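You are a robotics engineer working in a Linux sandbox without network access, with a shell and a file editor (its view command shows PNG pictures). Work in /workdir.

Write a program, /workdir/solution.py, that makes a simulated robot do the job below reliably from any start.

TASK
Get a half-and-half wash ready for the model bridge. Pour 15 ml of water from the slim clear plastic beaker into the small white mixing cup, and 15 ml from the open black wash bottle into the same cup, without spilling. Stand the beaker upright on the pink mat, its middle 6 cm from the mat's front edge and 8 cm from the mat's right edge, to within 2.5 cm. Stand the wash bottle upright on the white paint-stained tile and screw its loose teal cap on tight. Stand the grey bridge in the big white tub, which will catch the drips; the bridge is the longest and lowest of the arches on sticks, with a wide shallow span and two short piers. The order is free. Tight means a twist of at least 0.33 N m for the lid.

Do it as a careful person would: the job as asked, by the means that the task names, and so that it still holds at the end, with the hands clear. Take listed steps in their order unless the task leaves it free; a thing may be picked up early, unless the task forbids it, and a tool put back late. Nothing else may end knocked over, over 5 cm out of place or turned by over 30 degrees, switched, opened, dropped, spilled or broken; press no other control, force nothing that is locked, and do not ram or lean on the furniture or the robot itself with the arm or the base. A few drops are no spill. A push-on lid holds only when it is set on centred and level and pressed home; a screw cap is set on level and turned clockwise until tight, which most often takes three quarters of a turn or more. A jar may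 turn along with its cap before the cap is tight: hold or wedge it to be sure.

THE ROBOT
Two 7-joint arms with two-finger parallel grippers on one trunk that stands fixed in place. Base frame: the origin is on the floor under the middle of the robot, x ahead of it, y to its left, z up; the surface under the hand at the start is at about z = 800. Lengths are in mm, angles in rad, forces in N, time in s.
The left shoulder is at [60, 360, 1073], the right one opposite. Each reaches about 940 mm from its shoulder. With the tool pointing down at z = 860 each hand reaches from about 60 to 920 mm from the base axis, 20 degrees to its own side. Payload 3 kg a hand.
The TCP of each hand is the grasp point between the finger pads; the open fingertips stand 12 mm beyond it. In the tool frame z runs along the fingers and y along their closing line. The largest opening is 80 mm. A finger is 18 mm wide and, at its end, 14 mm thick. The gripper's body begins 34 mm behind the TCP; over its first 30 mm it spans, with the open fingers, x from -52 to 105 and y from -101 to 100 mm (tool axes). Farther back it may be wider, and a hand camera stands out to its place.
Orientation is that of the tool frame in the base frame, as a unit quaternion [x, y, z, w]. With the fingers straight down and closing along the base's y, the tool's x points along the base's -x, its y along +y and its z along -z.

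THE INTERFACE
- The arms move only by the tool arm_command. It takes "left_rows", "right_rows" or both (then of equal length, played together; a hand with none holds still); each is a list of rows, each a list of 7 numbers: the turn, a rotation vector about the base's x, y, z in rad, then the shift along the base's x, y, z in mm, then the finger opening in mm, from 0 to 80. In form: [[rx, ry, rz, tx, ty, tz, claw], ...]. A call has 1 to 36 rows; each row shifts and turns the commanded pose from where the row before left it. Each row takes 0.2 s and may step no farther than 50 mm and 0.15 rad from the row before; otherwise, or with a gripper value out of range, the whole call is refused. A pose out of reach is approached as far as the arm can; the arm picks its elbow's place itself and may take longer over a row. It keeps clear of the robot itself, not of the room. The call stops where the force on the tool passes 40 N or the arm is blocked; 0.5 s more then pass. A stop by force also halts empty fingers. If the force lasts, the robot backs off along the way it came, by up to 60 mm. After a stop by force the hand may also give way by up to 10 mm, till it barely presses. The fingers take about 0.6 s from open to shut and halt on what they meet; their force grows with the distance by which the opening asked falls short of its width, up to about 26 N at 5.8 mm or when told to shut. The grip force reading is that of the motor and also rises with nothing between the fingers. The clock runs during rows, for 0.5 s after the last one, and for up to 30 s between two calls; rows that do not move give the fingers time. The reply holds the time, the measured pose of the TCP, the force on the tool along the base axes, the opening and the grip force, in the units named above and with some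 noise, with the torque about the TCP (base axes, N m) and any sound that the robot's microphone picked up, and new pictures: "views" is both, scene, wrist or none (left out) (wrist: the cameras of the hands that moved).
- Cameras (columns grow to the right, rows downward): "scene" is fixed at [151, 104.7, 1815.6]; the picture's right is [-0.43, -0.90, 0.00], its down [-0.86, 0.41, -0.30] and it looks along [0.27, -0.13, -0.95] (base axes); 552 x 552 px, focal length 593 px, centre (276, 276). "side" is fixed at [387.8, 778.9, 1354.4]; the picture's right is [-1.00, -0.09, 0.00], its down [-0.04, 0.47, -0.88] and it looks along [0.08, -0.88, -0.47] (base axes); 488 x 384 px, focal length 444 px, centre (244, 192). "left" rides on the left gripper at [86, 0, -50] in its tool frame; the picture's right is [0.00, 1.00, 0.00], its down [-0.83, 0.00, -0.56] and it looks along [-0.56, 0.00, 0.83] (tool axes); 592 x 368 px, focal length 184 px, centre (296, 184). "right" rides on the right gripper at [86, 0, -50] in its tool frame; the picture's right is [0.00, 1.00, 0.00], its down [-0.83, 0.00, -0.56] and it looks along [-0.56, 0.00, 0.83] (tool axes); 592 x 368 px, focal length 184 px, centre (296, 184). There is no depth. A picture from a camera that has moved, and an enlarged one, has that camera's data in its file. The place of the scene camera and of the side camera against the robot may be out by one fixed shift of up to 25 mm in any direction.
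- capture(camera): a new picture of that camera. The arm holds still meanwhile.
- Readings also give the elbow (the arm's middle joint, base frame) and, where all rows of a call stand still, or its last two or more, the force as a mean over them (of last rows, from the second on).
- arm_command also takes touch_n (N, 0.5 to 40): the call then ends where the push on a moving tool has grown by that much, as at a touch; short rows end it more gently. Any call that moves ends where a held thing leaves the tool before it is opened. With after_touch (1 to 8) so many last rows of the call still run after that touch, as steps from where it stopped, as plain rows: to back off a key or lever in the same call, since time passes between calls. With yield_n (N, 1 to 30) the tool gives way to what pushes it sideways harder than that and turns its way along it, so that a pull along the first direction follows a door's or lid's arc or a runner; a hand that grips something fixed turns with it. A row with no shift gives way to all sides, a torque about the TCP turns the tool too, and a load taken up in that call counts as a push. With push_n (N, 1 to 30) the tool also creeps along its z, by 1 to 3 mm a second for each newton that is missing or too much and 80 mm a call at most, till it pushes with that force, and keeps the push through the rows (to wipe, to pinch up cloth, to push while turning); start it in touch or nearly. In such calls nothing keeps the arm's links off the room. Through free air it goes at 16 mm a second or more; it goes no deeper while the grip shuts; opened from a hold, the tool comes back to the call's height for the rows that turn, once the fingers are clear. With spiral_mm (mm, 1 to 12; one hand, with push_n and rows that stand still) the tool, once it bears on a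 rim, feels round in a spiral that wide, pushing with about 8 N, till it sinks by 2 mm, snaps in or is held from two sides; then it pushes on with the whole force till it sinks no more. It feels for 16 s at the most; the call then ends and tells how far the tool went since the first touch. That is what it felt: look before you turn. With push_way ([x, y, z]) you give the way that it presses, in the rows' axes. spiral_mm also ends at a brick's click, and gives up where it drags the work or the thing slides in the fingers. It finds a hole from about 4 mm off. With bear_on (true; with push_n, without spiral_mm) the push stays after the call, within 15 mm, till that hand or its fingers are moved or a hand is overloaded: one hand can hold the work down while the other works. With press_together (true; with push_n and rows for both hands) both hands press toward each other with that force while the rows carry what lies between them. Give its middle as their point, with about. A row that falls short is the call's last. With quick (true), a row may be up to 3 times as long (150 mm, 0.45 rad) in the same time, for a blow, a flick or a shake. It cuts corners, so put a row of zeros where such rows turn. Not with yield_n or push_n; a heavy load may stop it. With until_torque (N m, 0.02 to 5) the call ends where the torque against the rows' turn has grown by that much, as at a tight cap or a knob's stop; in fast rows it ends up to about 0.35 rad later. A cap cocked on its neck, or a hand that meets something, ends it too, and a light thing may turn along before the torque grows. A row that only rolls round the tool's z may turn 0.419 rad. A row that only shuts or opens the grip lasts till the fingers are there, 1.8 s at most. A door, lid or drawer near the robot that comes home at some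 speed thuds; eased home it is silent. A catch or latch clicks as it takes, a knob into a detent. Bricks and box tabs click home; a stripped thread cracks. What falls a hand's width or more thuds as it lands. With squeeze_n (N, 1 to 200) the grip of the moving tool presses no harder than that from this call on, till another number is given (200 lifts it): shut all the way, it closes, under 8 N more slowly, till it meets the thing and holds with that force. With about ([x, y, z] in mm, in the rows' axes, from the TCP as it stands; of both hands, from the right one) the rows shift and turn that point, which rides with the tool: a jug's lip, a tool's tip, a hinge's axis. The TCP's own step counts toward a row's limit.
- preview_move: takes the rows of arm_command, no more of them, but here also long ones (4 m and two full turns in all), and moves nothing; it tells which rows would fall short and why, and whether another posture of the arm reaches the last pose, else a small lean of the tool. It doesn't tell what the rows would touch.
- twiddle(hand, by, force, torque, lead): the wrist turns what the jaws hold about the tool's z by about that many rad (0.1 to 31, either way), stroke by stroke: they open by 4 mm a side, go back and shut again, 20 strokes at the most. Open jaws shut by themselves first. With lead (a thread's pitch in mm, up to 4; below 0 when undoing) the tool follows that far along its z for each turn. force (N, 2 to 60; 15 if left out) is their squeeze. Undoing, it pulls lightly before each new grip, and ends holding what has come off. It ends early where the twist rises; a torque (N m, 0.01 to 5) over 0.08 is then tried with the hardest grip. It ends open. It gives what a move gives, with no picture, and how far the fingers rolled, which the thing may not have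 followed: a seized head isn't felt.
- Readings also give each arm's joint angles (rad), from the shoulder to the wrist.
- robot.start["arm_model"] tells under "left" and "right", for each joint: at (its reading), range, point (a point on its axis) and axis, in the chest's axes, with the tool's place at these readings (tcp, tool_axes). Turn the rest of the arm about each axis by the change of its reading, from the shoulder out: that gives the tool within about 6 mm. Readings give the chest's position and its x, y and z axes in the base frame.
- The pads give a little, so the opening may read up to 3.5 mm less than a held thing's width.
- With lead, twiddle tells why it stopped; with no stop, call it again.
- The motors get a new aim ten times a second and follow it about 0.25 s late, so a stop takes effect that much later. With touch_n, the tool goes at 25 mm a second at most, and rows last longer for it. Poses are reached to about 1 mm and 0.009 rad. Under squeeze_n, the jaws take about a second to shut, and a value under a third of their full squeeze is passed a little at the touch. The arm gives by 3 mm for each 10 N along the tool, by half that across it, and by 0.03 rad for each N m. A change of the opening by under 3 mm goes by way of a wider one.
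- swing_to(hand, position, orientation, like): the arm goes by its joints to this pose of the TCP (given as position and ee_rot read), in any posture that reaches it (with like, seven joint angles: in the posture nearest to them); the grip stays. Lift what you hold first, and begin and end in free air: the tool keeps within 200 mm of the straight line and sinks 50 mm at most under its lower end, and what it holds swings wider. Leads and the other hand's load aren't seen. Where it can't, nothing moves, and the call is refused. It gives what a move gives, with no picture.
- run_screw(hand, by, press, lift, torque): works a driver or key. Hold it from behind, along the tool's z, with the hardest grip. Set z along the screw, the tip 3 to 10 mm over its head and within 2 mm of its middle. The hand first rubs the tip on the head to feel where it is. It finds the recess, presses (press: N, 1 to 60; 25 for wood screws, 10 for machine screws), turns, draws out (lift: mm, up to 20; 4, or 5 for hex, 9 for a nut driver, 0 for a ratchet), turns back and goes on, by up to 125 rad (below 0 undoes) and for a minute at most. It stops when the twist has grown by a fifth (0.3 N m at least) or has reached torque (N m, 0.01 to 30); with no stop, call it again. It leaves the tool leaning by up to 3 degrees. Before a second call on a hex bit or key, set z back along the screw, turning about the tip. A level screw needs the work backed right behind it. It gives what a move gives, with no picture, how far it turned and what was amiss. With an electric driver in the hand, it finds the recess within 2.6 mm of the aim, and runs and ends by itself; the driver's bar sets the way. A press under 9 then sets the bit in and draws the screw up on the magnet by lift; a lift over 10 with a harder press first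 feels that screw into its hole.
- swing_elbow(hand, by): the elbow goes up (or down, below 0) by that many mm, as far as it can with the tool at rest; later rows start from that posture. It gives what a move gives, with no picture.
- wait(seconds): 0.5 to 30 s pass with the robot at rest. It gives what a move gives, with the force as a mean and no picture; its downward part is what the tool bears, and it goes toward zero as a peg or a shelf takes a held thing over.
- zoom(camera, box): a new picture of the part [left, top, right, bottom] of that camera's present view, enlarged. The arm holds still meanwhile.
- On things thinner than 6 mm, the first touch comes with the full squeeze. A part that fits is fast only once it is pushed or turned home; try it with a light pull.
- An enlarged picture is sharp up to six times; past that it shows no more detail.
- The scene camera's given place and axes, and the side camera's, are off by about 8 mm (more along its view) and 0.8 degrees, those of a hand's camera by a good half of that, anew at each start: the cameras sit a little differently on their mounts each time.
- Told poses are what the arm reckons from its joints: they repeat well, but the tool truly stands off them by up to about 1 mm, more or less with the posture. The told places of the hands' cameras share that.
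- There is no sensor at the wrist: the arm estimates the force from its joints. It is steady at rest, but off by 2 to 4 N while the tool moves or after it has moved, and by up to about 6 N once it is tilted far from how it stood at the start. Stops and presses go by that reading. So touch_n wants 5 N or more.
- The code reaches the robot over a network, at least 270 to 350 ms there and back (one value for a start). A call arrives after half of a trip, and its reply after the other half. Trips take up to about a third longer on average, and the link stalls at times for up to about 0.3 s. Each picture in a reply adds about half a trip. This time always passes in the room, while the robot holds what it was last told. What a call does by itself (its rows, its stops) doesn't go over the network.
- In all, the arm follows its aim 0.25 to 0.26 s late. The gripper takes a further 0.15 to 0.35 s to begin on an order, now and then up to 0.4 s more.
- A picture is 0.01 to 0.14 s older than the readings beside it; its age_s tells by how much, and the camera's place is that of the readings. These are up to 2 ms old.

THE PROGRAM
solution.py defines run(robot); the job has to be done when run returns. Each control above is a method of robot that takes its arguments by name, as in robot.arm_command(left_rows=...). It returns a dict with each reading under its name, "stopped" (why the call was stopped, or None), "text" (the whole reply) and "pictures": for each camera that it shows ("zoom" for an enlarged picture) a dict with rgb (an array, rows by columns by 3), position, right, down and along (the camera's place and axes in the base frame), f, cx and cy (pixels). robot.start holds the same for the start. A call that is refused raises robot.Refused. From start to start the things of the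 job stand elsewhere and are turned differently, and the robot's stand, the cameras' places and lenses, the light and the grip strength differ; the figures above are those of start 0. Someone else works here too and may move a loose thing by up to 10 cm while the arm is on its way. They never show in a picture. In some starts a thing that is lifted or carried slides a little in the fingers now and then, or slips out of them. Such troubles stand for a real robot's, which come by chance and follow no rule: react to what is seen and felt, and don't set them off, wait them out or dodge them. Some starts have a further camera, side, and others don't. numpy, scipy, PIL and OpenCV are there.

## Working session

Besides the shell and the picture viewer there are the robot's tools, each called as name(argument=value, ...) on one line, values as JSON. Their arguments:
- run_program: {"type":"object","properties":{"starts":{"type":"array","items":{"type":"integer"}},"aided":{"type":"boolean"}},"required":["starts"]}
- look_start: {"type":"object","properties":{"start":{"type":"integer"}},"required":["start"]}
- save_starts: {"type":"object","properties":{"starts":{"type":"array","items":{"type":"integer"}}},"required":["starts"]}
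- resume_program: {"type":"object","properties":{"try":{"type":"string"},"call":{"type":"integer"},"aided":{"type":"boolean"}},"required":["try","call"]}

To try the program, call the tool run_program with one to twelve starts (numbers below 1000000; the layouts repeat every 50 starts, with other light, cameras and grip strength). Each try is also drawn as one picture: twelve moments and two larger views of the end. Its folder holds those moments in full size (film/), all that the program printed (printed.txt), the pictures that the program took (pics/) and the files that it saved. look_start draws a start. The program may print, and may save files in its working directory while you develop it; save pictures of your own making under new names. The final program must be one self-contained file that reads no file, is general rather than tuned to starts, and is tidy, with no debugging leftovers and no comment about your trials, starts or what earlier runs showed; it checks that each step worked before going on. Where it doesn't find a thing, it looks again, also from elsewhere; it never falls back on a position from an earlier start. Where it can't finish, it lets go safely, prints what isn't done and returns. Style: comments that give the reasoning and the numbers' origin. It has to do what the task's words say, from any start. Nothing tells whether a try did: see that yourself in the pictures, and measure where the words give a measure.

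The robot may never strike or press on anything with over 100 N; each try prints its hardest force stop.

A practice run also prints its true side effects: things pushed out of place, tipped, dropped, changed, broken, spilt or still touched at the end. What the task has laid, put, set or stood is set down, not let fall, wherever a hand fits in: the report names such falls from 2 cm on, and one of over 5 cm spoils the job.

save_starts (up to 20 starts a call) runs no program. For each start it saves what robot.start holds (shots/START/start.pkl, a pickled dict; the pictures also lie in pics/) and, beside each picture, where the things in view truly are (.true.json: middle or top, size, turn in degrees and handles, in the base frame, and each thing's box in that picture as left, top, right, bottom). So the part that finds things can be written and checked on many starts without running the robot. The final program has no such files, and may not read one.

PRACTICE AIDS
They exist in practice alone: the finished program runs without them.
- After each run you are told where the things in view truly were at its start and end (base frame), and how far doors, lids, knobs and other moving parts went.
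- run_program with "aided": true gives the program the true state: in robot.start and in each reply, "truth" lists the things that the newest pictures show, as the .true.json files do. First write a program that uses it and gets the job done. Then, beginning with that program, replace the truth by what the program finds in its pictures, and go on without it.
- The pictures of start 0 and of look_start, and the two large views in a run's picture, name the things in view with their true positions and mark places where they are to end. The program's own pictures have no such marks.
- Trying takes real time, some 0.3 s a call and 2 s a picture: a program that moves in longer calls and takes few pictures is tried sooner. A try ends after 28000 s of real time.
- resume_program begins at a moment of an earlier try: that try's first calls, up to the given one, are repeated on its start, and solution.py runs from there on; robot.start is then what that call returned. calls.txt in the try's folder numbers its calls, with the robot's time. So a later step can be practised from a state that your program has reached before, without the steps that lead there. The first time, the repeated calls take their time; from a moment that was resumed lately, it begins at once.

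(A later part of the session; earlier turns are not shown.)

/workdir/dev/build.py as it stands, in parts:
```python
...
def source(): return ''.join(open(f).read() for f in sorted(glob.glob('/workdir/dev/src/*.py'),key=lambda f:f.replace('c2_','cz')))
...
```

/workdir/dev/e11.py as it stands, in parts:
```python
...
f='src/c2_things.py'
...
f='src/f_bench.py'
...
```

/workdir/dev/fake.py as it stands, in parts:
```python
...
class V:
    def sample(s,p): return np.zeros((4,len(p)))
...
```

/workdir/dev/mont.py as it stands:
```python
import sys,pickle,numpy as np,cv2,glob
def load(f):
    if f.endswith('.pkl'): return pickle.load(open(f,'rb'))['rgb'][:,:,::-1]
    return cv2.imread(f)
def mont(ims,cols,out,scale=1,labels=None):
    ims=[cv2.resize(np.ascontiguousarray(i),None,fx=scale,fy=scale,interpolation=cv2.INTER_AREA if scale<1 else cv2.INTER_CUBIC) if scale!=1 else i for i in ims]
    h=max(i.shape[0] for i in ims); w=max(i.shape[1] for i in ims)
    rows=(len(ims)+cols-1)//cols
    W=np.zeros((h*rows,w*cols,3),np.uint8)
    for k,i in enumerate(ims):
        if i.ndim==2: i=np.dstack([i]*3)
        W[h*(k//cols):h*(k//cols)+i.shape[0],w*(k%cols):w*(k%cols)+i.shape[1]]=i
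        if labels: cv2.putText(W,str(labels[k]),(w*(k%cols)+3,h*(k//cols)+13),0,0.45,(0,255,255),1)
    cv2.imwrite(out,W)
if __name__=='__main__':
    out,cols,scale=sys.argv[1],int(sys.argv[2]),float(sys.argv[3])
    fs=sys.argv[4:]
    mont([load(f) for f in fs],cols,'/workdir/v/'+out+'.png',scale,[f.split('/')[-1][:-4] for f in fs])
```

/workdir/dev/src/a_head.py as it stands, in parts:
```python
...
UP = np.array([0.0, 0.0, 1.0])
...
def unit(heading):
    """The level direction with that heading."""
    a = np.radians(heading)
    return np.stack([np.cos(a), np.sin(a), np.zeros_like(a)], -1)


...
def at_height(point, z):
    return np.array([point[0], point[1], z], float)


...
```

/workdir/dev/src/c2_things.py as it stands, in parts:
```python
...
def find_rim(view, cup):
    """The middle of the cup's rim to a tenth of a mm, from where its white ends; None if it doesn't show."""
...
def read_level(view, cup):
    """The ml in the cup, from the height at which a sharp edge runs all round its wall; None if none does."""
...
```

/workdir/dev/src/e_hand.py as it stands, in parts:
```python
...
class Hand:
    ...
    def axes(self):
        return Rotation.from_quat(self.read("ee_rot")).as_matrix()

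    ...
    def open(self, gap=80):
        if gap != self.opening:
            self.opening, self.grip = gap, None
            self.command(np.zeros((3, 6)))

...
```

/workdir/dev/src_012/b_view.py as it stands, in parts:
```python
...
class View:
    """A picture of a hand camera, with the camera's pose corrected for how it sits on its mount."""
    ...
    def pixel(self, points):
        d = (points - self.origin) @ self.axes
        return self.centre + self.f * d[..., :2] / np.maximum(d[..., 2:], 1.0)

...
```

```bash
cd /workdir/dev; cat src/b_view.py src/c_things.py src/c2_things.py
```

```text
# ---------------------------------------------------------------------------------- pictures

class View:
    """A picture of a hand camera, with the camera's pose corrected for how it sits on its mount."""

    def __init__(self, picture, mount, wood=(0.0, 0.0), gap=80.0, hidden=()):
        axes = np.array([picture[k] for k in ("right", "down", "along")]).T
        axes = Rotation.from_matrix(axes).as_matrix()
        self.origin = np.array(picture["position"]) + axes @ mount[:3]
        self.axes = axes @ Rotation.from_rotvec(mount[3:]).as_matrix()
        self.rgb, self.f = picture["rgb"], picture["f"]
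        self.centre = np.array([picture["cx"], picture["cy"]]) - 0.5
        self.wood, self.gap, self.hidden, self._maps = wood, gap, hidden, None

    def pixel(self, points):
        d = (points - self.origin) @ self.axes
        return self.centre + self.f * d[..., :2] / np.maximum(d[..., 2:], 1.0)

    def on_table(self, pixels):
        rays = np.c_[(pixels - self.centre) / self.f, np.ones(len(pixels))] @ self.axes.T
        return self.origin + rays * (TABLE - self.origin[2]) / rays[:, 2:]

    def sample(self, points):
        """Lightness, blueness, pinkness and visibility (0 to 1) where these points show."""
        if self._maps is None:
            self._maps = self._make_maps()
        uv = self.pixel(points).astype(np.float32).reshape(-1, 2)
        count = len(uv)
        uv = np.resize(uv, (count // 1000 + 1, 1000, 2))      # remap limits a map's sides
        values = cv2.remap(self._maps, uv, None, cv2.INTER_LINEAR).reshape(-1, 4)[:count]
        return values.T.reshape(4, *points.shape[:-1])

    def shows(self, point, reach):
        """Whether all within reach of the point is in view, and from well above."""
        steep = norm(point - self.origin) < 1.8 * (self.origin - point)[2]
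        return steep and self.sample(point + reach * unit(np.arange(0, 360, 45)))[3].min() > 0.9

    def _make_maps(self):
        # Colour ratios against the bare wood cancel exposure, shade and the camera's cast. The
        # mat is 0.75 pinker and 0.14 bluer than the wood; that share is taken out, so that
        # blueness is 0 on both, 0.3 through water, 0.45 on white or grey and 1.1 on teal.
        r, g, b = np.log(cv2.GaussianBlur(self.rgb.astype(np.float32), (0, 0), 0.6) + 4).transpose(2, 0, 1)
        pink = (r + b) / 2 - g - self.wood[1]
        blue = b - r - self.wood[0] - 0.19 * pink
        # The gripper's body and fingers, traced in the picture, in units of the focal length.
        free = np.ones(r.shape, np.float32)
        inner, outer, root = self.gap / 250 - 0.04, self.gap / 200 + 0.28, self.gap / 150 + 0.72
        for s in (-1, 1):
            shape = [(s * inner, 0.21), (s * outer, 0.21), (s * root, 0.72), (s * 2, 0.72), (s * 2, 2),
                     (0, 2), (0, 0.72), (s * inner, 0.72)]
            cv2.fillPoly(free, [np.int32(self.centre + self.f * np.array(shape))], 0)
        for centre, radius in self.hidden:           # spheres round what the hand holds
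            ball = centre + radius * aim(*np.mgrid[0:360:30, 0:181:30])[..., 2].reshape(-1, 3)
            cv2.fillConvexPoly(free, cv2.convexHull(np.int32(self.pixel(ball).clip(-3000, 3000))), 0)
        return np.dstack([(r + g + b) / 3, blue, pink, free]).astype(np.float32)


def wood_colour(pictures):
    """Blueness and pinkness of the bench's wood (red over green over blue) in one camera."""
    points = grid(np.arange(250, 600, 10), np.arange(-600, 600, 10), TABLE)
    _, blue, pink, free = np.hstack([View(p, np.zeros(6)).sample(points) for p in pictures])
    wood = (free > 0.9) & (blue < -0.25) & (np.abs(pink) < 0.15)
    return np.median(blue[wood]), np.median(pink[wood])


def grain_matches(views, search):
    """Pairs of pixels in two views that show the same patch of wood, each with a weight matrix."""
    cell, half = 1.5, 14                    # 40 mm patches hold enough grain to be told apart
    points = grid(np.arange(170, 720, cell), np.arange(-700, 700, cell), TABLE)
    grain, usable = [], []
    for view in views:
        light, blue, pink, free = view.sample(points)
        grain.append(cv2.GaussianBlur(light, (0, 0), 0.6) - cv2.GaussianBlur(light, (0, 0), 5))
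        steep = norm(points - view.origin) < 1.5 * (view.origin[2] - TABLE)
        wood = (free > 0.9) & steep & (np.abs(blue) < 0.15) & (np.abs(pink) < 0.15)
        usable.append(cv2.blur(wood.astype(np.float32), (2 * half + 7,) * 2) > 0.99)
    matches, wide = [], half + search
    for a, b in itertools.combinations(range(len(views)), 2):
        for i, j in np.argwhere((usable[a] & usable[b])[wide:-wide:half, wide:-wide:half]) * half + wide:
            fit = cv2.matchTemplate(grain[b][i - wide:i + wide + 1, j - wide:j + wide + 1],
                                    grain[a][i - half:i + half + 1, j - half:j + half + 1], cv2.TM_CCOEFF_NORMED)
            r, c = np.unravel_index(fit.argmax(), fit.shape)
            if fit[r, c] < 0.65 or min(r, c) == 0 or max(r, c) == 2 * search:
                continue
            # The peak's curvature gives its place between cells, and tells that a match says
            # little along the grain.
            n = fit[r - 1:r + 2, c - 1:c + 2].astype(float)
            mixed = (n[2, 2] + n[0, 0] - n[0, 2] - n[2, 0]) / 4
            curve = -np.array([[n[2, 1] + n[0, 1] - 2 * n[1, 1], mixed], [mixed, n[1, 2] + n[1, 0] - 2 * n[1, 1]]])
            sharp, ways = np.linalg.eigh(curve)
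            if sharp[0] < 0.002:
                continue
            shift = np.array([r, c]) - search + np.linalg.solve(curve, [n[2, 1] - n[0, 1], n[1, 2] - n[1, 0]]) / 2
            weight = (ways * np.sqrt(np.minimum(sharp / (1.02 - fit[r, c]), 1))).T
            matches.append((a, b, views[a].pixel(points[i, j]),
                            views[b].pixel(points[i, j] + at_height(shift * cell, 0)), weight))
    return matches


def calibrate(pictures, wood):
    """The shift and turn of a camera on its mount under which its views of the table agree."""
    mount = np.zeros(6)
    for search in (14, 4):
        matches = grain_matches([View(p, mount, wood) for p in pictures], search)
        if len(matches) < 40:
            raise Trouble("too little of the bench is in view to calibrate a hand camera")
        first, second, pixels_a, pixels_b, weights = map(np.array, zip(*matches))

        def misses(guess):
            miss = np.zeros((len(first), 3))
            for k, picture in enumerate(pictures):
                view = View(picture, guess)
                miss[first == k] += view.on_table(pixels_a[first == k])
                miss[second == k] -= view.on_table(pixels_b[second == k])
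            return (weights @ miss[:, :2, None]).ravel()

        for scale in (2, 0.3):
            mount = least_squares(misses, mount, loss="cauchy", f_scale=scale, x_scale=[1] * 3 + [0.003] * 3).x
    return mount


def find_mat_corner(views):
    """The front right corner of the pink mat, whose edges run along the bench's."""
    xs, ys = np.arange(300, 900, 2.0), np.arange(-800, 800, 2.0)
    _, _, pink, free = np.stack([v.sample(grid(xs, ys, TABLE + MAT_THICKNESS)) for v in views], 1)
    seen = free > 0.9
    mat = ((pink > 0.37) & seen).sum(0) > 0.5 * np.maximum(seen.sum(0), 1)
    rows = np.flatnonzero(mat.sum(1) * 2 > 500)                  # the mat is 940 wide
    if not len(rows):
        raise Trouble("the pink mat is not in view")
    columns = np.flatnonzero(mat[rows[0]:rows[0] + 60].mean(0) > 0.5)
    return np.array([xs[rows[0]] - 1, ys[columns[0]] - 1, TABLE])


# ---------------------------------------------------------------------------------- things

COARSE = (2.5, 3.5)         # reaches across the error of a place from a 4 mm grid


class Thing:
    """A thing of known shape and colour; place is the middle of its foot, once it is found.

    blue and dark are the ranges of its top's blueness and of how much darker that is than what
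    lies around it. step is the change of blueness to expect across its outline; for some things
    a change of lightness by shade does as well.
    """

    yaws = np.zeros(1)

    def __init__(self, name, radius, height, blue, dark, step, shade=None):
        self.name, self.radius, self.height = name, radius, height
        self.blue, self.dark, self.step, self.shade = blue, dark, step, shade
        self.place, self.yaw, self.seen, self.spilt = None, 0.0, False, False

    def columns(self):
        """Upright cylinders (middle of the top, radius) that cover the thing."""
        return [(self.place + self.height * UP, self.radius)]

    def contrast(self, lighter, bluer):
        """How much a step from outside to inside looks like the thing's outline; 1 is as expected."""
        return np.maximum(bluer / self.step, np.abs(lighter) / self.shade if self.shade else -1)

    def match(self, views, places, yaws, reach, limit=1.0):
        """How well the thing would explain the pictures (0 to 1) at each of these poses.

        The step is taken between points that lie reach (pixels, mm at least) to either side of the outline.
        """
        total, count = np.zeros((2, len(places)))
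        for view in views:
            points, normals, weights, face = self.outline(view.origin, places, yaws)
            across = normals * np.maximum(reach[0] * norm(points - view.origin) / view.f, reach[1])[..., None]
            inside, outside = view.sample(points - across), view.sample(points + across)
            seen = weights * inside[3] * outside[3]
            share = seen / (seen.sum(1, keepdims=True) + 1e-6)
            edge = (share * np.clip(self.contrast(*(inside - outside)[:2]), -0.3, limit)).sum(1)
            light, blue, _, free = view.sample(face)
            dark = (share * outside[0]).sum(1, keepdims=True) - light
            fits = ramp(np.abs(blue - np.clip(blue, *self.blue)), 0.08, 0)
            fits *= ramp(np.abs(dark - np.clip(dark, *self.dark)), 0.25, 0)
            trust = ramp(seen.sum(1) / weights.sum(1), 0.55, 0.85)
            total += trust * edge * (fits * free).sum(1) / (free.sum(1) + 1e-6)
            count += trust
        return total / np.maximum(count, min(len(views), 2))

    def search(self, views, places):
        """The best of these places, refined, with its yaw and its match."""
        _, blue, _, free = np.stack([v.sample(places[:, None] + self.core) for v in views], 1)
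        places = places[((blue > self.blue[0] - 0.1) * free).sum((0, 2)) > 0.65 * free.sum((0, 2))]
        if not len(places):
            return None, 0.0, 0.0
        scores = np.array([self.match(views, places, np.full(len(places), yaw), COARSE) for yaw in self.yaws])
        k, i = np.unravel_index(scores.argmax(), scores.shape)
        place, yaw = places[i], self.yaws[k]
        for pitch, reach in ((1.8, (2.0, 2.0)), (0.7, (1.2, 0.8)), (0.2, (1.0, 0.4))):
            span = pitch * np.arange(-3, 4)
            turns = yaw + (span if len(self.yaws) > 1 else self.yaws)
            near = np.tile(place + grid(span, span, 0).reshape(-1, 3), (len(turns), 1))
            turns = np.repeat(turns, len(span) ** 2)
            best = self.match(views, near, turns, reach, 1.5).argmax()
            place, yaw = near[best], turns[best]
        return place, yaw, self.match(views, place[None], np.array([yaw]), COARSE)[0]


class Round(Thing):
    """A round thing. What shows of it clearly is a cone between two rings (radius, height)."""

    def __init__(self, name, radius, height, low, high, **colour):
        super().__init__(name, radius, height, **colour)
        self.low, self.high = low, high
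        levels = np.linspace(min(15, height / 2), max(height - 14, height / 2), 4)
        self.spheres = np.array([(0, 0, z, radius + 3) for z in levels])        # they cover it while it is carried
        self.core = 0.6 * high[0] * unit(np.arange(0, 360, 45)) + high[1] * UP

    def outline(self, eye, places, yaws):
        """The far part of the upper ring, the near part of the lower and the two sides between."""
        (r0, z0), (r1, z1) = self.low, self.high
        away = places + z0 * UP - eye
        level = np.hypot(away[:, :1], away[:, 1:2]) + 1e-6
        graze = np.arccos(np.clip(((r1 - r0) / (z1 - z0) * away[:, 2:] - r0) / level, -1, 1))
        ring = np.tile(np.linspace(-np.pi, np.pi, 36, endpoint=False), (len(places), 1))
        side, one = np.tile(np.linspace(0.1, 0.9, 6), (len(places), 1)), np.ones(6)
        angle = np.hstack([ring, graze * one, -graze * one]) + np.arctan2(away[:, 1:2], away[:, :1])
        rise = np.hstack([np.abs(ring) <= graze, side, side])[..., None]
        normals = unit(np.degrees(angle))
        points = places[:, None] + normals * (r0 + rise * (r1 - r0)) + (z0 + rise * (z1 - z0)) * UP
        length = np.sin(graze) * level / norm(away)[:, None] * (z1 - z0) / r1 * one
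        return points, normals, np.hstack([np.ones_like(ring), length, length]), places[:, None] + self.core


class Flat(Thing):
    """A thing that lies flat, given by its corners about a point well inside it."""

    def __init__(self, name, corners, height, yaws, **colour):
        super().__init__(name, norm(np.array(corners, float)).max(), height, **colour)
        corners, points, normals = np.array([at_height(c, 0) for c in corners]), [], []
        sense = np.sign(np.cross(corners, np.roll(corners, -1, 0))[:, 2].sum())
        for a, b in zip(corners, np.roll(corners, -1, 0)):
            n = max(1, int(norm(b - a) / 9))
            points += [a + (b - a) * (k + 0.5) / n for k in range(n)]
            normals += [sense * np.cross(b - a, UP) / norm(b - a)] * n
        self.yaws, self.points, self.normals = yaws, np.array(points), np.array(normals)
        self.core = (norm(self.points).min() - 6) * unit(np.arange(0, 360, 45)) + height * UP

    def outline(self, eye, places, yaws):
        """The upper edge of the sides that face away, the middle of those that face the camera."""
        axes = np.stack([unit(yaws), unit(yaws + 90)], 1)
        top = places[:, None] + self.points[:, :2] @ axes + self.height * UP
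        normals = self.normals[:, :2] @ axes
        facing = ((top - eye) * normals).sum(-1, keepdims=True) < 0
        return top - facing * self.height / 2 * UP, normals, np.ones(top.shape[:2]), top - 6 * normals


class Tile(Flat):
    def __init__(self):
        super().__init__("tile", [(50, 50), (-50, 50), (-50, -50), (50, -50)], 7, np.arange(0, 90, 7.5),
                         blue=(0.35, 0.6), dark=(-1.2, -0.2), step=0.35)


class Bridge(Flat):
    """Its place is the middle of the pier with the stick; its x runs from there along the deck."""

    END = 112.5

    def __init__(self):
        corners = [(-13, 27), (112, 27), (113, -28), (87, -28), (85, 2), (49, 10), (13.5, 3), (13, -27), (-13, -27)]
        super().__init__("bridge", corners, 9, np.arange(0, 360, 4.0), blue=(0.36, 0.7), dark=(-0.2, 1.8), step=0.2)
        plate = [(x, y, 5, 17) for x in (0, 33, 66, 99) for y in (-14, 14)]
        self.spheres = np.array(plate + [(-17, -48, 1, 9), (-31, -78, 1, 9)], float)
        self.stood = False

    def columns(self):
        if self.stood:                      # its pier and stick stand out of the tub
            return [(self.place + 140 * UP, 110)]
        return [(self.place + x * unit(self.yaw) + self.height * UP, 34) for x in (8, 50, 92)]


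class Vessel(Round):
    """What is poured from. mouth is its radius at the lip, flare the lean of its wall below the lip.

    It is held over the cup at the tilt ready and begins to run at the tilt onset.
    """

    def __init__(self, name, radius, height, low, high, mouth, flare, ready, onset, **colour):
        super().__init__(name, radius, height, low, high, **colour)
        self.mouth, self.flare, self.ready, self.onset = mouth, flare, ready, onset
        self.poured = 0.0

    def lip(self, tilt):
        """How far short of the cup's middle the lip is at that tilt, and how high above the table.

        It pours near the middle, so that a dribble down the wall still lands inside; when ready it
        draws back for the camera. Its wall stays 5 mm from the cup's rim, its foot 12 from the table.
        """
        short, a = np.interp(tilt, (self.ready, self.onset - 3), (16, 4)), np.radians(tilt)
        over_rim = CUP_HEIGHT + (CUP_RADIUS - short) / np.tan(a + np.radians(self.flare)) + 5 / np.sin(a)
        return short, np.maximum(over_rim, self.height * np.cos(a) + (self.radius - self.mouth) * np.sin(a) + 12)

    def tilt_for(self, ml):
        """The tilt of a dip that gives so much more.

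        Flow over a lip goes about with the square of the volume e above it, so that a dip lets
        e - 1 / (1 / e + DRAIN) out.
        """
        above = ml / 2 + np.sqrt(ml ** 2 / 4 + ml / DRAIN)
        return self.onset + (self.poured + above) / RATE

    def learn(self, tilt, poured):
        """Book a dip, and correct the onset by what it gave.

        The first 0.3 degrees are within the reading's error. No correction may overshoot the measure by itself.
        """
        poured = max(poured, self.poured)
        miss = tilt - self.tilt_for(poured - self.poured)
        self.onset += min(miss - np.clip(miss, -0.3, 0.3), (MEASURE + 1 - poured) / RATE, 4)
        self.poured = poured

    def done(self):
        return self.poured > MEASURE - 1.4      # the smallest top-up gives about twice that


class Bottle(Vessel):
    COLLAR = np.vstack([r * unit(np.arange(0, 360, 10)) for r in (14.8, 16.2)]) + 73.5 * UP

    def search(self, views, places):
        """Its outline changes with its level; from close by, the teal collar under its neck gives its axis."""
        place, yaw, match = super().search(views, places)
        if match > 0 and len(views) == 1 and norm(views[0].origin - place) < 320:
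            for pitch in (1.0, 0.2):
                span = pitch * np.arange(-8, 9)
                near = place + grid(span, span, 0).reshape(-1, 3)
                _, blue, _, free = views[0].sample(near[:, None] + self.COLLAR)
                place = near[(blue @ free.min(0) - 0.01 * norm(near - place)).argmax()]
        return place, yaw, match


class Fallen(Thing):
    """The capped bottle on its side. Its place is under the cap's middle; its x runs from foot to cap."""

    AXIS = 22                               # its height above the table
    yaws = np.arange(0, 360, 5.0)

    def __init__(self):
        super().__init__("fallen bottle", 22, 44, blue=(0.7, 1.5), dark=(-0.6, 2), step=0.35)
        self.spheres = np.array([(x, 0, self.AXIS, 25) for x in (-70, -48, -26, -6)], float)
        self.core = 5 * unit(np.arange(0, 360, 45)) + self.AXIS * UP

    def columns(self):
        return [(self.place + x * unit(self.yaw) + self.height * UP, 26) for x in self.spheres[:, 0]]

    def outline(self, eye, places, yaws):
        """The sides of body and cap, and the point of each end that shows farthest out."""
        along, cap = unit(yaws)[:, None], places[:, None] + self.AXIS * UP
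        side = np.cross(cap - eye, along)
        side /= norm(side)[..., None]
        x = np.tile(np.r_[-80:-29:10, -5:6:5], 2)[:, None]
        radius = np.where(x < -20, 22, 17) * np.repeat([[1], [-1]], len(x) // 2, 0)
        ends, outward = cap + along * [[8], [-86]], along * [[1], [-1]]
        ends += np.cross(side, outward) * np.sign(((ends - eye) * along).sum(-1, keepdims=True)) * [[17], [22]]
        points = np.hstack([cap + x * along + radius * side, ends])
        normals = np.hstack([np.sign(radius) * side, outward])
        weights = np.tile(np.r_[np.ones(len(x)), 3, 3], (len(places), 1))
        return points, normals, weights, places[:, None] + self.core


def find_rim(view, cup):
    """The middle of the cup's rim to a tenth of a mm, from where its white ends; None if it doesn't show."""
    ways, radii, middle = unit(np.arange(0, 360, 5)), np.arange(21, 28, 0.1), cup.place + CUP_HEIGHT * UP
    blue = view.sample(middle + radii[:, None, None] * ways)[1]
    steps = blue[:-12] - blue[12:]
    weights = np.maximum(steps - 0.6 * steps.max(0), 1e-9)
    edge = ways[:, :2] * (radii[6:-6] @ weights / weights.sum(0))[:, None]
    circle = [0, 0, CUP_RADIUS]
    for scale in (2, 0.2):
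        fit = least_squares(lambda c: norm(edge - c[:2]) - c[2], circle, loss="cauchy", f_scale=scale)
        circle = fit.x
    if np.median(steps.max(0) * (np.abs(fit.fun) < 0.7)) < 0.1:
        return None
    # The rim's known size tells how far away it is.
    return view.origin + (middle + at_height(circle, 0) - view.origin) * CUP_RADIUS / circle[2]


def read_level(view, cup):
    """The ml in the cup, from the height at which a sharp edge runs all round its wall; None if none does."""
    rim = find_rim(view, cup)
    if rim is None:
        return None
    # The inner wall flares from a radius of 16 mm at the table to 22 at the rim.
    heights, flare = np.arange(2, 48, 0.2), 6 / CUP_HEIGHT
    z = heights[:, None, None]
    light, blue, _, _ = view.sample(rim + (z - CUP_HEIGHT) * UP + (16 + flare * z) * unit(np.arange(0, 360, 2)))
    rows = np.flatnonzero(heights < CUP_HEIGHT)[2:]
    if np.median(light[rows[-1]]) - np.median(light[0]) < 0.9:
        # With water on top the surface may look as pale as the cup, and only bluer.
        steps = np.median(blue[rows - 2] - blue[rows + 2], 1)
        if steps.max() < 0.02:
            return None
        level = heights[rows[steps.argmax()]]
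    else:
        # The cup has a soft stain line of its own at 32 mm, and the meniscus shows another edge
        # below the true one: that is the highest of the clear steps that remain.
        steps = np.median(light[rows + 2] - light[rows - 2], 1) - 0.12 * np.exp(-((heights[rows] - 32.2) / 2.6) ** 2)
        edges = rows[(steps == maximum_filter1d(steps, 11)) & (steps > max(0.6 * steps.max(), 0.07))]
        if not len(edges):
            return None
        # Mostly the bench shines through a seam round the surface. Where the seam is dark, the edge is its top.
        seam_shows = np.median(blue[edges[-1] + 22] - blue[edges[-1] + 4]) > 0.04
        level = heights[edges[-1]] - (0 if seam_shows else 1.5)
    # The cup's floor and the meniscus take 3.5 mm. Its gauge: 16.3 ml at 19.3 mm, 34.8 at 32.6, 50 at the brim.
    depth = max(level - 3.5, 0.0)
    return 0.8365 * depth + 0.01235 * depth ** 2
```

```bash
cd /workdir/dev; for s in 232 236 238 240; do ls ../runs/044_start$s/pics/*zoom.png | xargs -n1 basename | tr '\n' ' '; echo; done; python3 mont.py p 6 0.55 ../runs/044_start{232,236,238,240}/pics/*zoom.png
```

```text
056_zoom.png 060_zoom.png 064_zoom.png 096_zoom.png 099_zoom.png 
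054_zoom.png 058_zoom.png 090_zoom.png 093_zoom.png 
098_zoom.png 102_zoom.png 133_zoom.png 136_zoom.png 
056_zoom.png 060_zoom.png 093_zoom.png 096_zoom.png 100_zoom.png 104_zoom.png 108_zoom.png 112_zoom.png 115_zoom.png 
```

View /workdir/v/p.png

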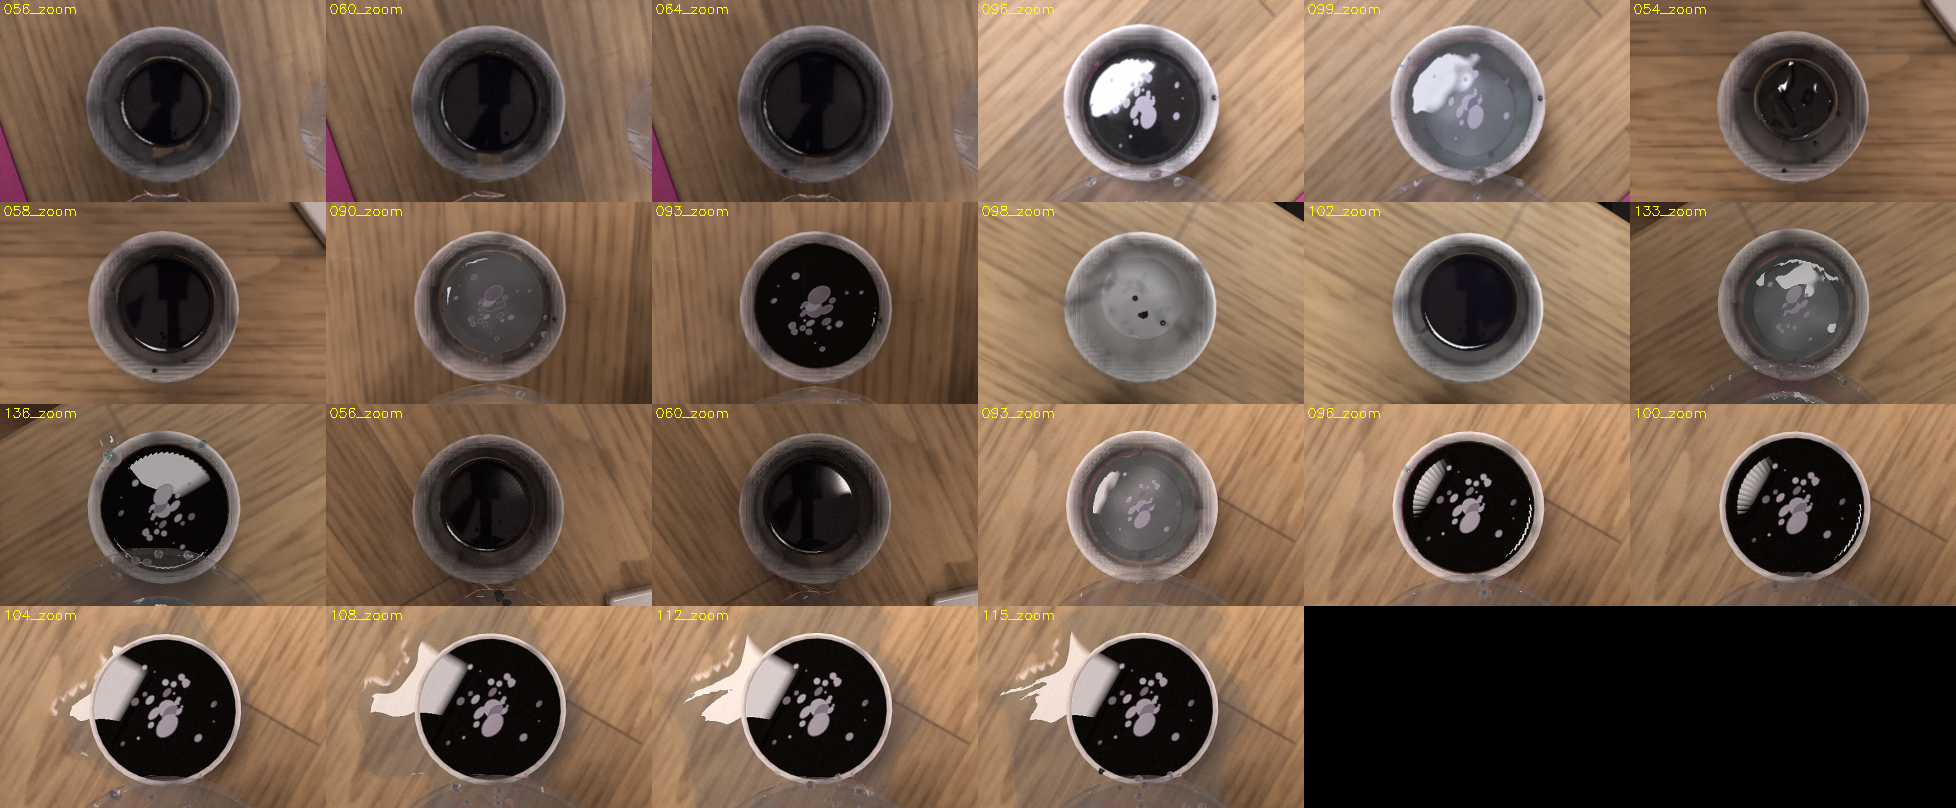

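```bash
cd /workdir/dev; ls; cat ../runs/044_start240/pics/060_zoom.json; echo; grep -n "Vessel(\|Bottle(" -A3 src/f_bench.py; grep -n "def close_up" -A14 src/e_hand.py; grep -n "def check_mouth" -A25 src/f_bench.py; for d in ../runs/*; do n=$(ls $d/pics/*zoom.png 2>/dev/null | wc -l); [ $n -gt 0 ] && echo -n "$(basename $d):$n "; done
```

```text
base.py
build.py
cal.py
cal2.py
capy.py
crop.py
cups.py
dips.py
dips2.py
e1.py
e10.py
e11.py
e12.py
e2.py
e3.py
e4.py
e5.py
e6.py
e7.py
e8.py
e9.py
ed.py
ev.py
f2.py
fake.py
fal.py
final_v1.py
fix0.pkl
fix8.pkl
fix8b.pkl
geo.py
held.py
held2.py
held3.py
held4.py
held5.py
k2.py
kin.py
lg.sh
lv.py
mkstate.py
mkstates.py
mont.py
p1.py
p2.py
p3.py
pc.py
pol.py
prof.pkl
prof.py
prof2.py
prof3.py
ps.py
pv.py
pz.py
r225.py
s1.py
s10.py
s11.py
s12.py
s13.py
s2.py
s3.py
s4.py
s5.py
s6.py
s7.py
s8.py
s9.py
sag2.py
sag3.py
sag4.py
slides.py
sol_016.py
src
src_012
src_bak21
src_bak24
src_bak25
st.py
t1.py
t2.py
t3.py
t_dump.py
t_fallen.py
t_model.py
t_seat.py
t_skip.py
t_slid.py
t_state.py
t_water.py
tab.py
tab2.py
taps.py
tb.py
tw.py
uw.py
wrap.py
x_common.py
zl.py
zz.py
{"position": [469.3, -202.6, 948.8], "right": [-0.8705, 0.4922, -0.0033], "down": [0.4798, 0.8501, 0.217], "along": [0.1096, 0.1872, -0.9762], "f": 568.0, "cx": 279.0, "cy": 259.8, "age_s": 0.034}
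20:        self.bottle = Bottle("bottle", 22, 90, (22, 46), (21, 57), mouth=14, flare=-15, ready=40, onset=67.1,
21-                             blue=(0.27, 1.5), dark=(0.35, 3), step=0.3, shade=0.7)
22:        self.beaker = Vessel("beaker", 27.5, 72, (23, 0), (25, 47), mouth=27.5, flare=3, ready=30, onset=46.8,
23-                             blue=(0.2, 0.55), dark=(-1, 0.4), step=0.22)
24-        self.closed = Round("capped bottle", 22, 92, (17, 73), (17, 92),
25-                            blue=(0.75, 1.4), dark=(-0.6, 2), step=0.4, shade=0.8)
172:    def close_up(self, point, reach):
173-        """An enlarged view of what lies within reach of the point, from the pose of the latest picture."""
174-        wide = self.view(self.latest)
175-        corners = wide.pixel(point + reach * unit(np.arange(0, 360, 30)))
176-        box = np.clip([corners.min(0), corners.max(0)], 0, wide.rgb.shape[1::-1]).round().astype(int)
177-        return self.view(self.robot.zoom(camera=self.side, box=box.ravel().tolist())["pictures"]["zoom"])
234:    def check_mouth(hand):
235-        """A vessel that has slid far in the fingers shows no rim about where that should be, but bare bench."""
236-        vessel = hand.held()
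237-        rims = (vessel.height - np.arange(-4, 13))[:, None, None] * UP
238-        inside, outside = [hand.sample_load(rims + (vessel.mouth + d) * unit(AROUND))[1] for d in (-1.5, 1.5)]
239-        if np.median(inside - outside, 1).max() < 0.04 and np.median(inside) < 0.1:     # clear plastic gives 0.15
240-            raise Moved(f"the {vessel.name} has slid in the fingers")
241-
242-    def lift_off(self, hand, at):
243-        """See that an open vessel comes along. Held by its rim it won't bear carrying, and goes straight back."""
244-        try:
245-            hand.go(raised(at, 35), pace=20)
246-            hand.picture()
247-            self.check_mouth(hand)
248-        except Trouble:
249-            if hand.grip:
250-                hand.lower(at)
251-                hand.open()
252-            raise
253-
254-    def take(self, thing, ways):
255-        """Grip and lift the thing in one of these ways, looking twice on the way in. Gives the hand."""
256-        hand, grip, route = self.swing(ways)
257-        hand.open(grip.opening)
258-        heading, change = route["grip"][3] - grip.turn, np.zeros(5)
259-        for stop in ("hover", "near"):
004_start0:12 005_start0:10 006_start0:17 007_start0:11 011_start0:5 012_start0:4 012_start7:4 013_start0:3 014_start0:3 015_start103:9 015_start111:7 015_start122:8 016_start152:11 016_start154:8 016_start155:10 016_start156:8 016_start158:9 016_start159:9 016_start162:9 016_start164:7 016_start165:7 016_start166:9 020_start156:5 020_start164:6 020_start165:6 021_start169:6 021_start170:8 021_start171:8 021_start173:8 021_start174:8 021_start175:10 021_start176:8 021_start177:7 021_start178:8 021_start179:6 024_start180:8 024_start181:12 024_start182:7 024_start183:8 024_start184:8 024_start187:6 024_start188:9 024_start189:9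 024_start190:7 024_start192:7 025_start177:5 025_start181:8 025_start192:6 025_start193:8 025_start194:6 025_start195:7 025_start196:8 025_start198:6 025_start199:7 026_start192:1 029_start199:1 032_start181:1 034_start195:7 034_start198:8 034_start200:6 034_start202:6 034_start204:6 034_start205:7 034_start206:7 034_start208:6 035_start206:6 035_start209:4 035_start210:6 035_start211:6 035_start212:5 035_start213:7 035_start214:8 035_start215:6 036_start177:5 036_start181:6 036_start209:7 039_start209:3 041_start216:6 041_start217:4 041_start218:6 041_start219:4 041_start220:4 041_start221:4 041_start222:4 041_start223:5 041_start224:7 041_start225:4 043_start222:6 043_start225:6 043_start226:5 043_start227:6 043_start228:6 043_start229:6 043_start230:6 043_start231:6 044_start232:5 044_start233:5 044_start234:4 044_start235:4 044_start236:4 044_start237:4 044_start238:4 044_start239:5 044_start240:9 044_start241:4 
```

```bash
cd /workdir/runs; for d in 03[4-9]* 04[0-3]*; do t=$(grep -o "b[oe] [0-9.]*:[0-9.-]*" $d/printed.txt | tr '\n' ' '); [ -n "$t" ] && echo "${d/_start/ } $t"; done | tail -70
```

```text
034 195 bo 71.2:5.4 bo 75.4:14.0 be 51.4:6.2 be 55.6:12.7 be 55.9:15.6 
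034 198 bo 71.2:6.4 bo 75.4:8.4 bo 78.4:13.9 bo 78.1:14.4 be 51.4:0.4 be 58.8:14.4 
034 200 bo 71.2:6.0 bo 75.4:15.0 be 51.4:7.1 be 55.3:16.8 
034 202 bo 71.2:6.0 bo 75.4:15.8 be 51.4:7.6 be 55.0:14.7 
034 204 bo 71.2:5.2 bo 75.5:15.0 be 51.4:6.6 be 55.5:17.1 
034 205 bo 71.2:6.8 bo 75.3:13.3 bo 75.2:15.1 be 51.4:8.1 be 54.8:14.3 
034 206 bo 71.2:7.4 bo 74.9:13.9 bo 74.5:14.4 be 51.4:6.9 be 55.4:18.1 
034 208 bo 71.2:5.8 bo 75.4:14.5 be 51.4:6.8 be 55.4:15.2 
035 206 bo 71.2:7.0 bo 75.1:15.4 be 50.9:5.0 be 55.3:14.8 
035 209 bo 71.2:3.5 bo 76.4:15.4 
035 210 bo 71.2:7.2 bo 75.0:14.2 be 50.9:6.0 be 55.1:14.2 
035 211 bo 71.2:5.6 bo 75.4:13.1 bo 75.5:16.1 be 50.9:10.1 be 53.1:15.1 
035 212 bo 71.2:5.4 bo 75.4:14.5 be 50.9:5.0 be 55.3:13.4 be 55.2:15.2 
035 213 bo 71.2:6.0 bo 75.4:16.4 be 50.9:5.6 be 55.1:13.5 be 54.8:15.3 
035 214 bo 71.2:5.4 bo 75.4:13.5 bo 75.2:16.3 be 50.9:5.8 be 55.1:11.9 be 55.9:15.1 
035 215 bo 71.2:6.8 bo 75.3:15.0 be 50.9:6.8 be 54.9:12.7 be 55.3:16.8 
036 177 bo 71.2:6.8 bo 75.3:14.7 be 50.9:2.9 be 56.5:16.7 
036 181 bo 71.2:6.8 bo 75.3:15.0 be 50.9:3.7 be 56.0:12.9 be 56.1:16.8 
036 209 bo 71.2:4.1 bo 76.1:15.7 be 50.9:8.8 be 53.8:12.1 be 54.8:15.0 
039 209 be 50.9:6.1 be 55.1:13.2 be 55.1:14.4 
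043 222 bo 71.2:5.6 bo 75.4:13.5 bo 74.8:14.4 be 50.9:6.4 be 55.1:15.0 
043 225 bo 71.2:6.2 bo 75.4:15.4 be 50.9:5.3 be 55.2:13.9 
043 226 bo 71.2:7.0 bo 75.1:15.7 be 50.9:5.3 be 55.1:15.4 
043 227 bo 71.2:6.6 bo 75.3:15.4 be 50.9:3.5 be 56.2:15.7 
043 228 bo 71.2:5.7 bo 75.4:15.0 be 50.9:4.0 be 55.9:16.8 
043 229 bo 71.2:5.4 bo 75.4:14.7 be 50.9:4.2 be 55.8:15.2 
043 230 bo 71.2:6.2 bo 75.4:15.0 be 50.9:5.0 be 55.3:15.6 
043 231 bo 71.2:10.1 bo 73.4:14.6 be 50.9:6.4 be 55.1:15.6 
```

```bash
cd /workdir/dev; cat lv.py; echo -----; cat uw.py; echo -----; cat dips2.py; echo ----; cat build.py mont.py; sed -n 52,61p ../runs/044_start240/calls.txt | cut -c1-400
```

```text
import pickle,glob,sys
from build import source
exec(source())
for d in sorted(glob.glob('../runs/%s'%sys.argv[1])):
  print(d[-3:],end=': ')
  for f in sorted(glob.glob(d+'/p*.pkl')):
    P=pickle.load(open(f,'rb'))
    if 'close_up' in P['where'] and 'pour' in ' '.join(P['where']):
        v=View(P,P['mount'],P['wood'],P['state'][P['side']+'_finger_gap'])
        class C: place=P['known']['cup'][0]
        r=read_level(v,C); print(r and round(r,1),end=' ')
  print()
-----
import pickle,glob,sys
from build import source
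exec(source())
from mont import mont
ims=[];tags=[]
for tag in sys.argv[1:]:
    s,n=tag.split('/'); P=pickle.load(open(sorted(glob.glob('../runs/*%s/p%s.pkl'%(s,n)))[-1],'rb'))
    v=View(P,P['mount'],P['wood'],P['state'][P['side']+'_finger_gap'])
    class C: place=P['known']['cup'][0]
    rim=find_rim(v,C); ml=read_level(v,C); z=np.arange(46,18,-.1)[:,None,None]
    uv=v.pixel(rim+(z-42)*UP+(16+z/7)*unit(np.arange(0,360,1.2))).astype(np.float32)
    im=cv2.remap(P['rgb'],uv,None,cv2.INTER_CUBIC)[:,:,::-1].copy(); im=np.uint8(255*(im/255)**.6)
    lv=3.5+(-.8365+np.sqrt(.8365**2+4*.01235*ml))/(2*.01235); y=int((46-lv)*10); im[y,::6]=(0,0,255)
    for t in range(20,46,2): im[(46-t)*10,:5+8*(t%10==0)]=(0,255,0)
    ims.append(im); tags.append('%s %.1f z%.1f rimz%.1f'%(tag,ml,lv,rim[2]-842))
mont(ims,5,'../v/p.png',1,tags)
-----
import glob,re,numpy as np
from scipy.optimize import least_squares
np.set_printoptions(precision=2,suppress=True,linewidth=200)
f=6/42
def new(v):
    h=((4096+v*3000*f/np.pi)**(1/3)-16)/f; return .8365*h+.01235*h*h
D={'bo':[],'be':[]}
for d in sorted(glob.glob('../runs/02[145]_*')+glob.glob('../runs/0[3-9]*')):
    t=open(d+'/printed.txt').read(); old=d[8:11]<'026'
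    S={k:np.array([(float(a),float(b)) for a,b in re.findall(k+r' ([\d.]+):([-\d.]+)',t)]) for k in D}
    if len(S['be'])<2 or len(S['bo'])<2: continue
    if old:
        b=S['bo'][:,1].max(); S['be'][:,1]=new(S['be'][:,1]+b)-new(b); S['bo'][:,1]=new(S['bo'][:,1])
    for k in D:
        if not(k=='be' and d[8:] in('024_start181','024_start188')): D[k].append((d[-3:],S[k]))
def sim(tilts,onset,rate,drain):
    p=0;o=[]
    for t in tilts:
        e=max((t-onset)*rate-p,1e-6); p+=e-1/(1/e+drain); o.append(p)
    return np.array(o)
if __name__=='__main__':
  for k,L in D.items():
    def res(x): return np.concatenate([(sim(s[:,0],x[0]+x[3+i],x[1],x[2])-s[:,1])/.7 for i,(_,s) in enumerate(L)]+[x[3:]/.5])
    r=least_squares(res,np.r_[66.6 if k=='bo' else 46.1,2.3,.09,np.zeros(len(L))],loss='soft_l1')
    print(k,len(L),r.x[:3].round(3),'offsets',r.x[3:].round(1))
    for j in range(4):
        e=np.array([s[j,1]-sim(s[:,0],*r.x[:3])[j] for _,s in L if len(s)>j]); e2=np.array([s[j,1]-sim(s[:,0],r.x[0]+r.x[3+i],*r.x[1:3])[j] for i,(_,s) in enumerate(L) if len(s)>j])
        print(' dip',j,len(e),'open loop med %.2f mad-sd %.2f sd %.2f | fitted mean %.2f sd %.2f'%(np.median(e),1.48*np.median(np.abs(e-np.median(e))),e.std(),e2.mean(),e2.std()))
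    E=np.array([s[:2,1]-sim(s[:2,0],*r.x[:3]) for _,s in L]); print(' e0,e1',sorted(E.round(1).tolist()))
----
import glob,sys
def source(): return ''.join(open(f).read() for f in sorted(glob.glob('/workdir/dev/src/*.py'),key=lambda f:f.replace('c2_','cz')))
if __name__=='__main__':
    s=source()+''.join(open('/workdir/dev/'+f).read() for f in sys.argv[1:])
    open('/workdir/solution.py','w').write(s); print(s.count('\n'),'lines')
import sys,pickle,numpy as np,cv2,glob
def load(f):
    if f.endswith('.pkl'): return pickle.load(open(f,'rb'))['rgb'][:,:,::-1]
    return cv2.imread(f)
def mont(ims,cols,out,scale=1,labels=None):
    ims=[cv2.resize(np.ascontiguousarray(i),None,fx=scale,fy=scale,interpolation=cv2.INTER_AREA if scale<1 else cv2.INTER_CUBIC) if scale!=1 else i for i in ims]
    h=max(i.shape[0] for i in ims); w=max(i.shape[1] for i in ims)
    rows=(len(ims)+cols-1)//cols
    W=np.zeros((h*rows,w*cols,3),np.uint8)
    for k,i in enumerate(ims):
        if i.ndim==2: i=np.dstack([i]*3)
        W[h*(k//cols):h*(k//cols)+i.shape[0],w*(k%cols):w*(k%cols)+i.shape[1]]=i
        if labels: cv2.putText(W,str(labels[k]),(w*(k%cols)+3,h*(k//cols)+13),0,0.45,(0,255,255),1)
    cv2.imwrite(out,W)
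if __name__=='__main__':
    out,cols,scale=sys.argv[1],int(sys.argv[2]),float(sys.argv[3])
    fs=sys.argv[4:]
    mont([load(f) for f in fs],cols,'/workdir/v/'+out+'.png',scale,[f.split('/')[-1][:-4] for f in fs])
52 121.0 s arm_command
53 124.2 s swing_to
54 126.6 s swing_to
55 131.7 s swing_to
56 133.9 s arm_command
57 134.2 s capture
58 136.0 s arm_command
59 136.4 s capture
60 138.6 s arm_command
61 140.6 s arm_command
```

```bash
cd /workdir/dev; cat > zs.py <<'E'
import glob,json,pickle,re,os,sys
from build import source
exec(source())
from mont import mont
def load(f):
    P=json.load(open(f[:-3]+'json')); P['rgb']=cv2.imread(f)[:,:,::-1].copy()
    v=View(P,np.zeros(6)); h,w=P['rgb'].shape[:2]
    ray=v.axes@np.r_[(np.array([w/2,h/2])-v.centre)/v.f,1]
    class C: place=at_height(v.origin+ray*(842-v.origin[2])/ray[2],800)
    return v,C
def files(pat): return [f for f in sorted(glob.glob('../runs/%s/pics/*zoom.png'%pat)) if json.load(open(f[:-3]+'json'))['position'][2]<1100]
def tag(f): return f[8:11]+'/'+f.split('start')[1][:3]+'/'+f.split('/')[-1][:3]
def z_of(ml): return 3.5+(-.8365+np.sqrt(.8365**2+4*.01235*ml))/(2*.01235)
def unwrap(v,rim,z,step=2): 
    z=z[:,None,None]; uv=v.pixel(rim+(z-42)*UP+(16+z/7)*unit(np.arange(0,360,step))).astype(np.float32)
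    return cv2.remap(v.rgb,uv,None,cv2.INTER_CUBIC)
def panel(f,ml=None):
    v,C=load(f); rim=find_rim(v,C)
    if rim is None: return np.zeros((10,10,3),np.uint8),tag(f)
    if ml is None: ml=read_level(v,C)
    z=np.arange(48,0,-1/6)
    im=unwrap(v,rim,z)[:,:,::-1]; im=np.uint8(255*(im/np.percentile(im,99)).clip(0,1)**.6)
    L,B,Pk,_=v.sample(rim+(z[:,None,None]-42)*UP+(16+z[:,None,None]/7)*unit(np.arange(0,360,2)))
    g=np.full((len(z),130,3),255,np.uint8); l=np.median(L,1); b=np.median(B,1)
    for t in range(0,48,5): g[(48-t)*6-1]=200 if t%10 else 140
    cv2.polylines(g,[np.int32(np.c_[125+(l-l.max())*45,np.arange(len(z))])],False,(0,0,0))
    cv2.polylines(g,[np.int32(np.c_[80+(b-b[36])*200,np.arange(len(z))])],False,(255,0,0))
    im=np.hstack([im,g])
    if ml is not None: im[int((48-z_of(ml))*6),::5]=(0,0,255)
    return im,tag(f)+' %s'%(ml and round(ml,1))
if __name__=='__main__':
    P=[panel(f) for p in sys.argv[1:] for f in files(p)[:6]]
    mont([p[0] for p in P],6,'../v/p.png',1,[p[1] for p in P])
E
python3 zs.py 044*232 044*236 044*238 044*240
```

```text
(no output)
```

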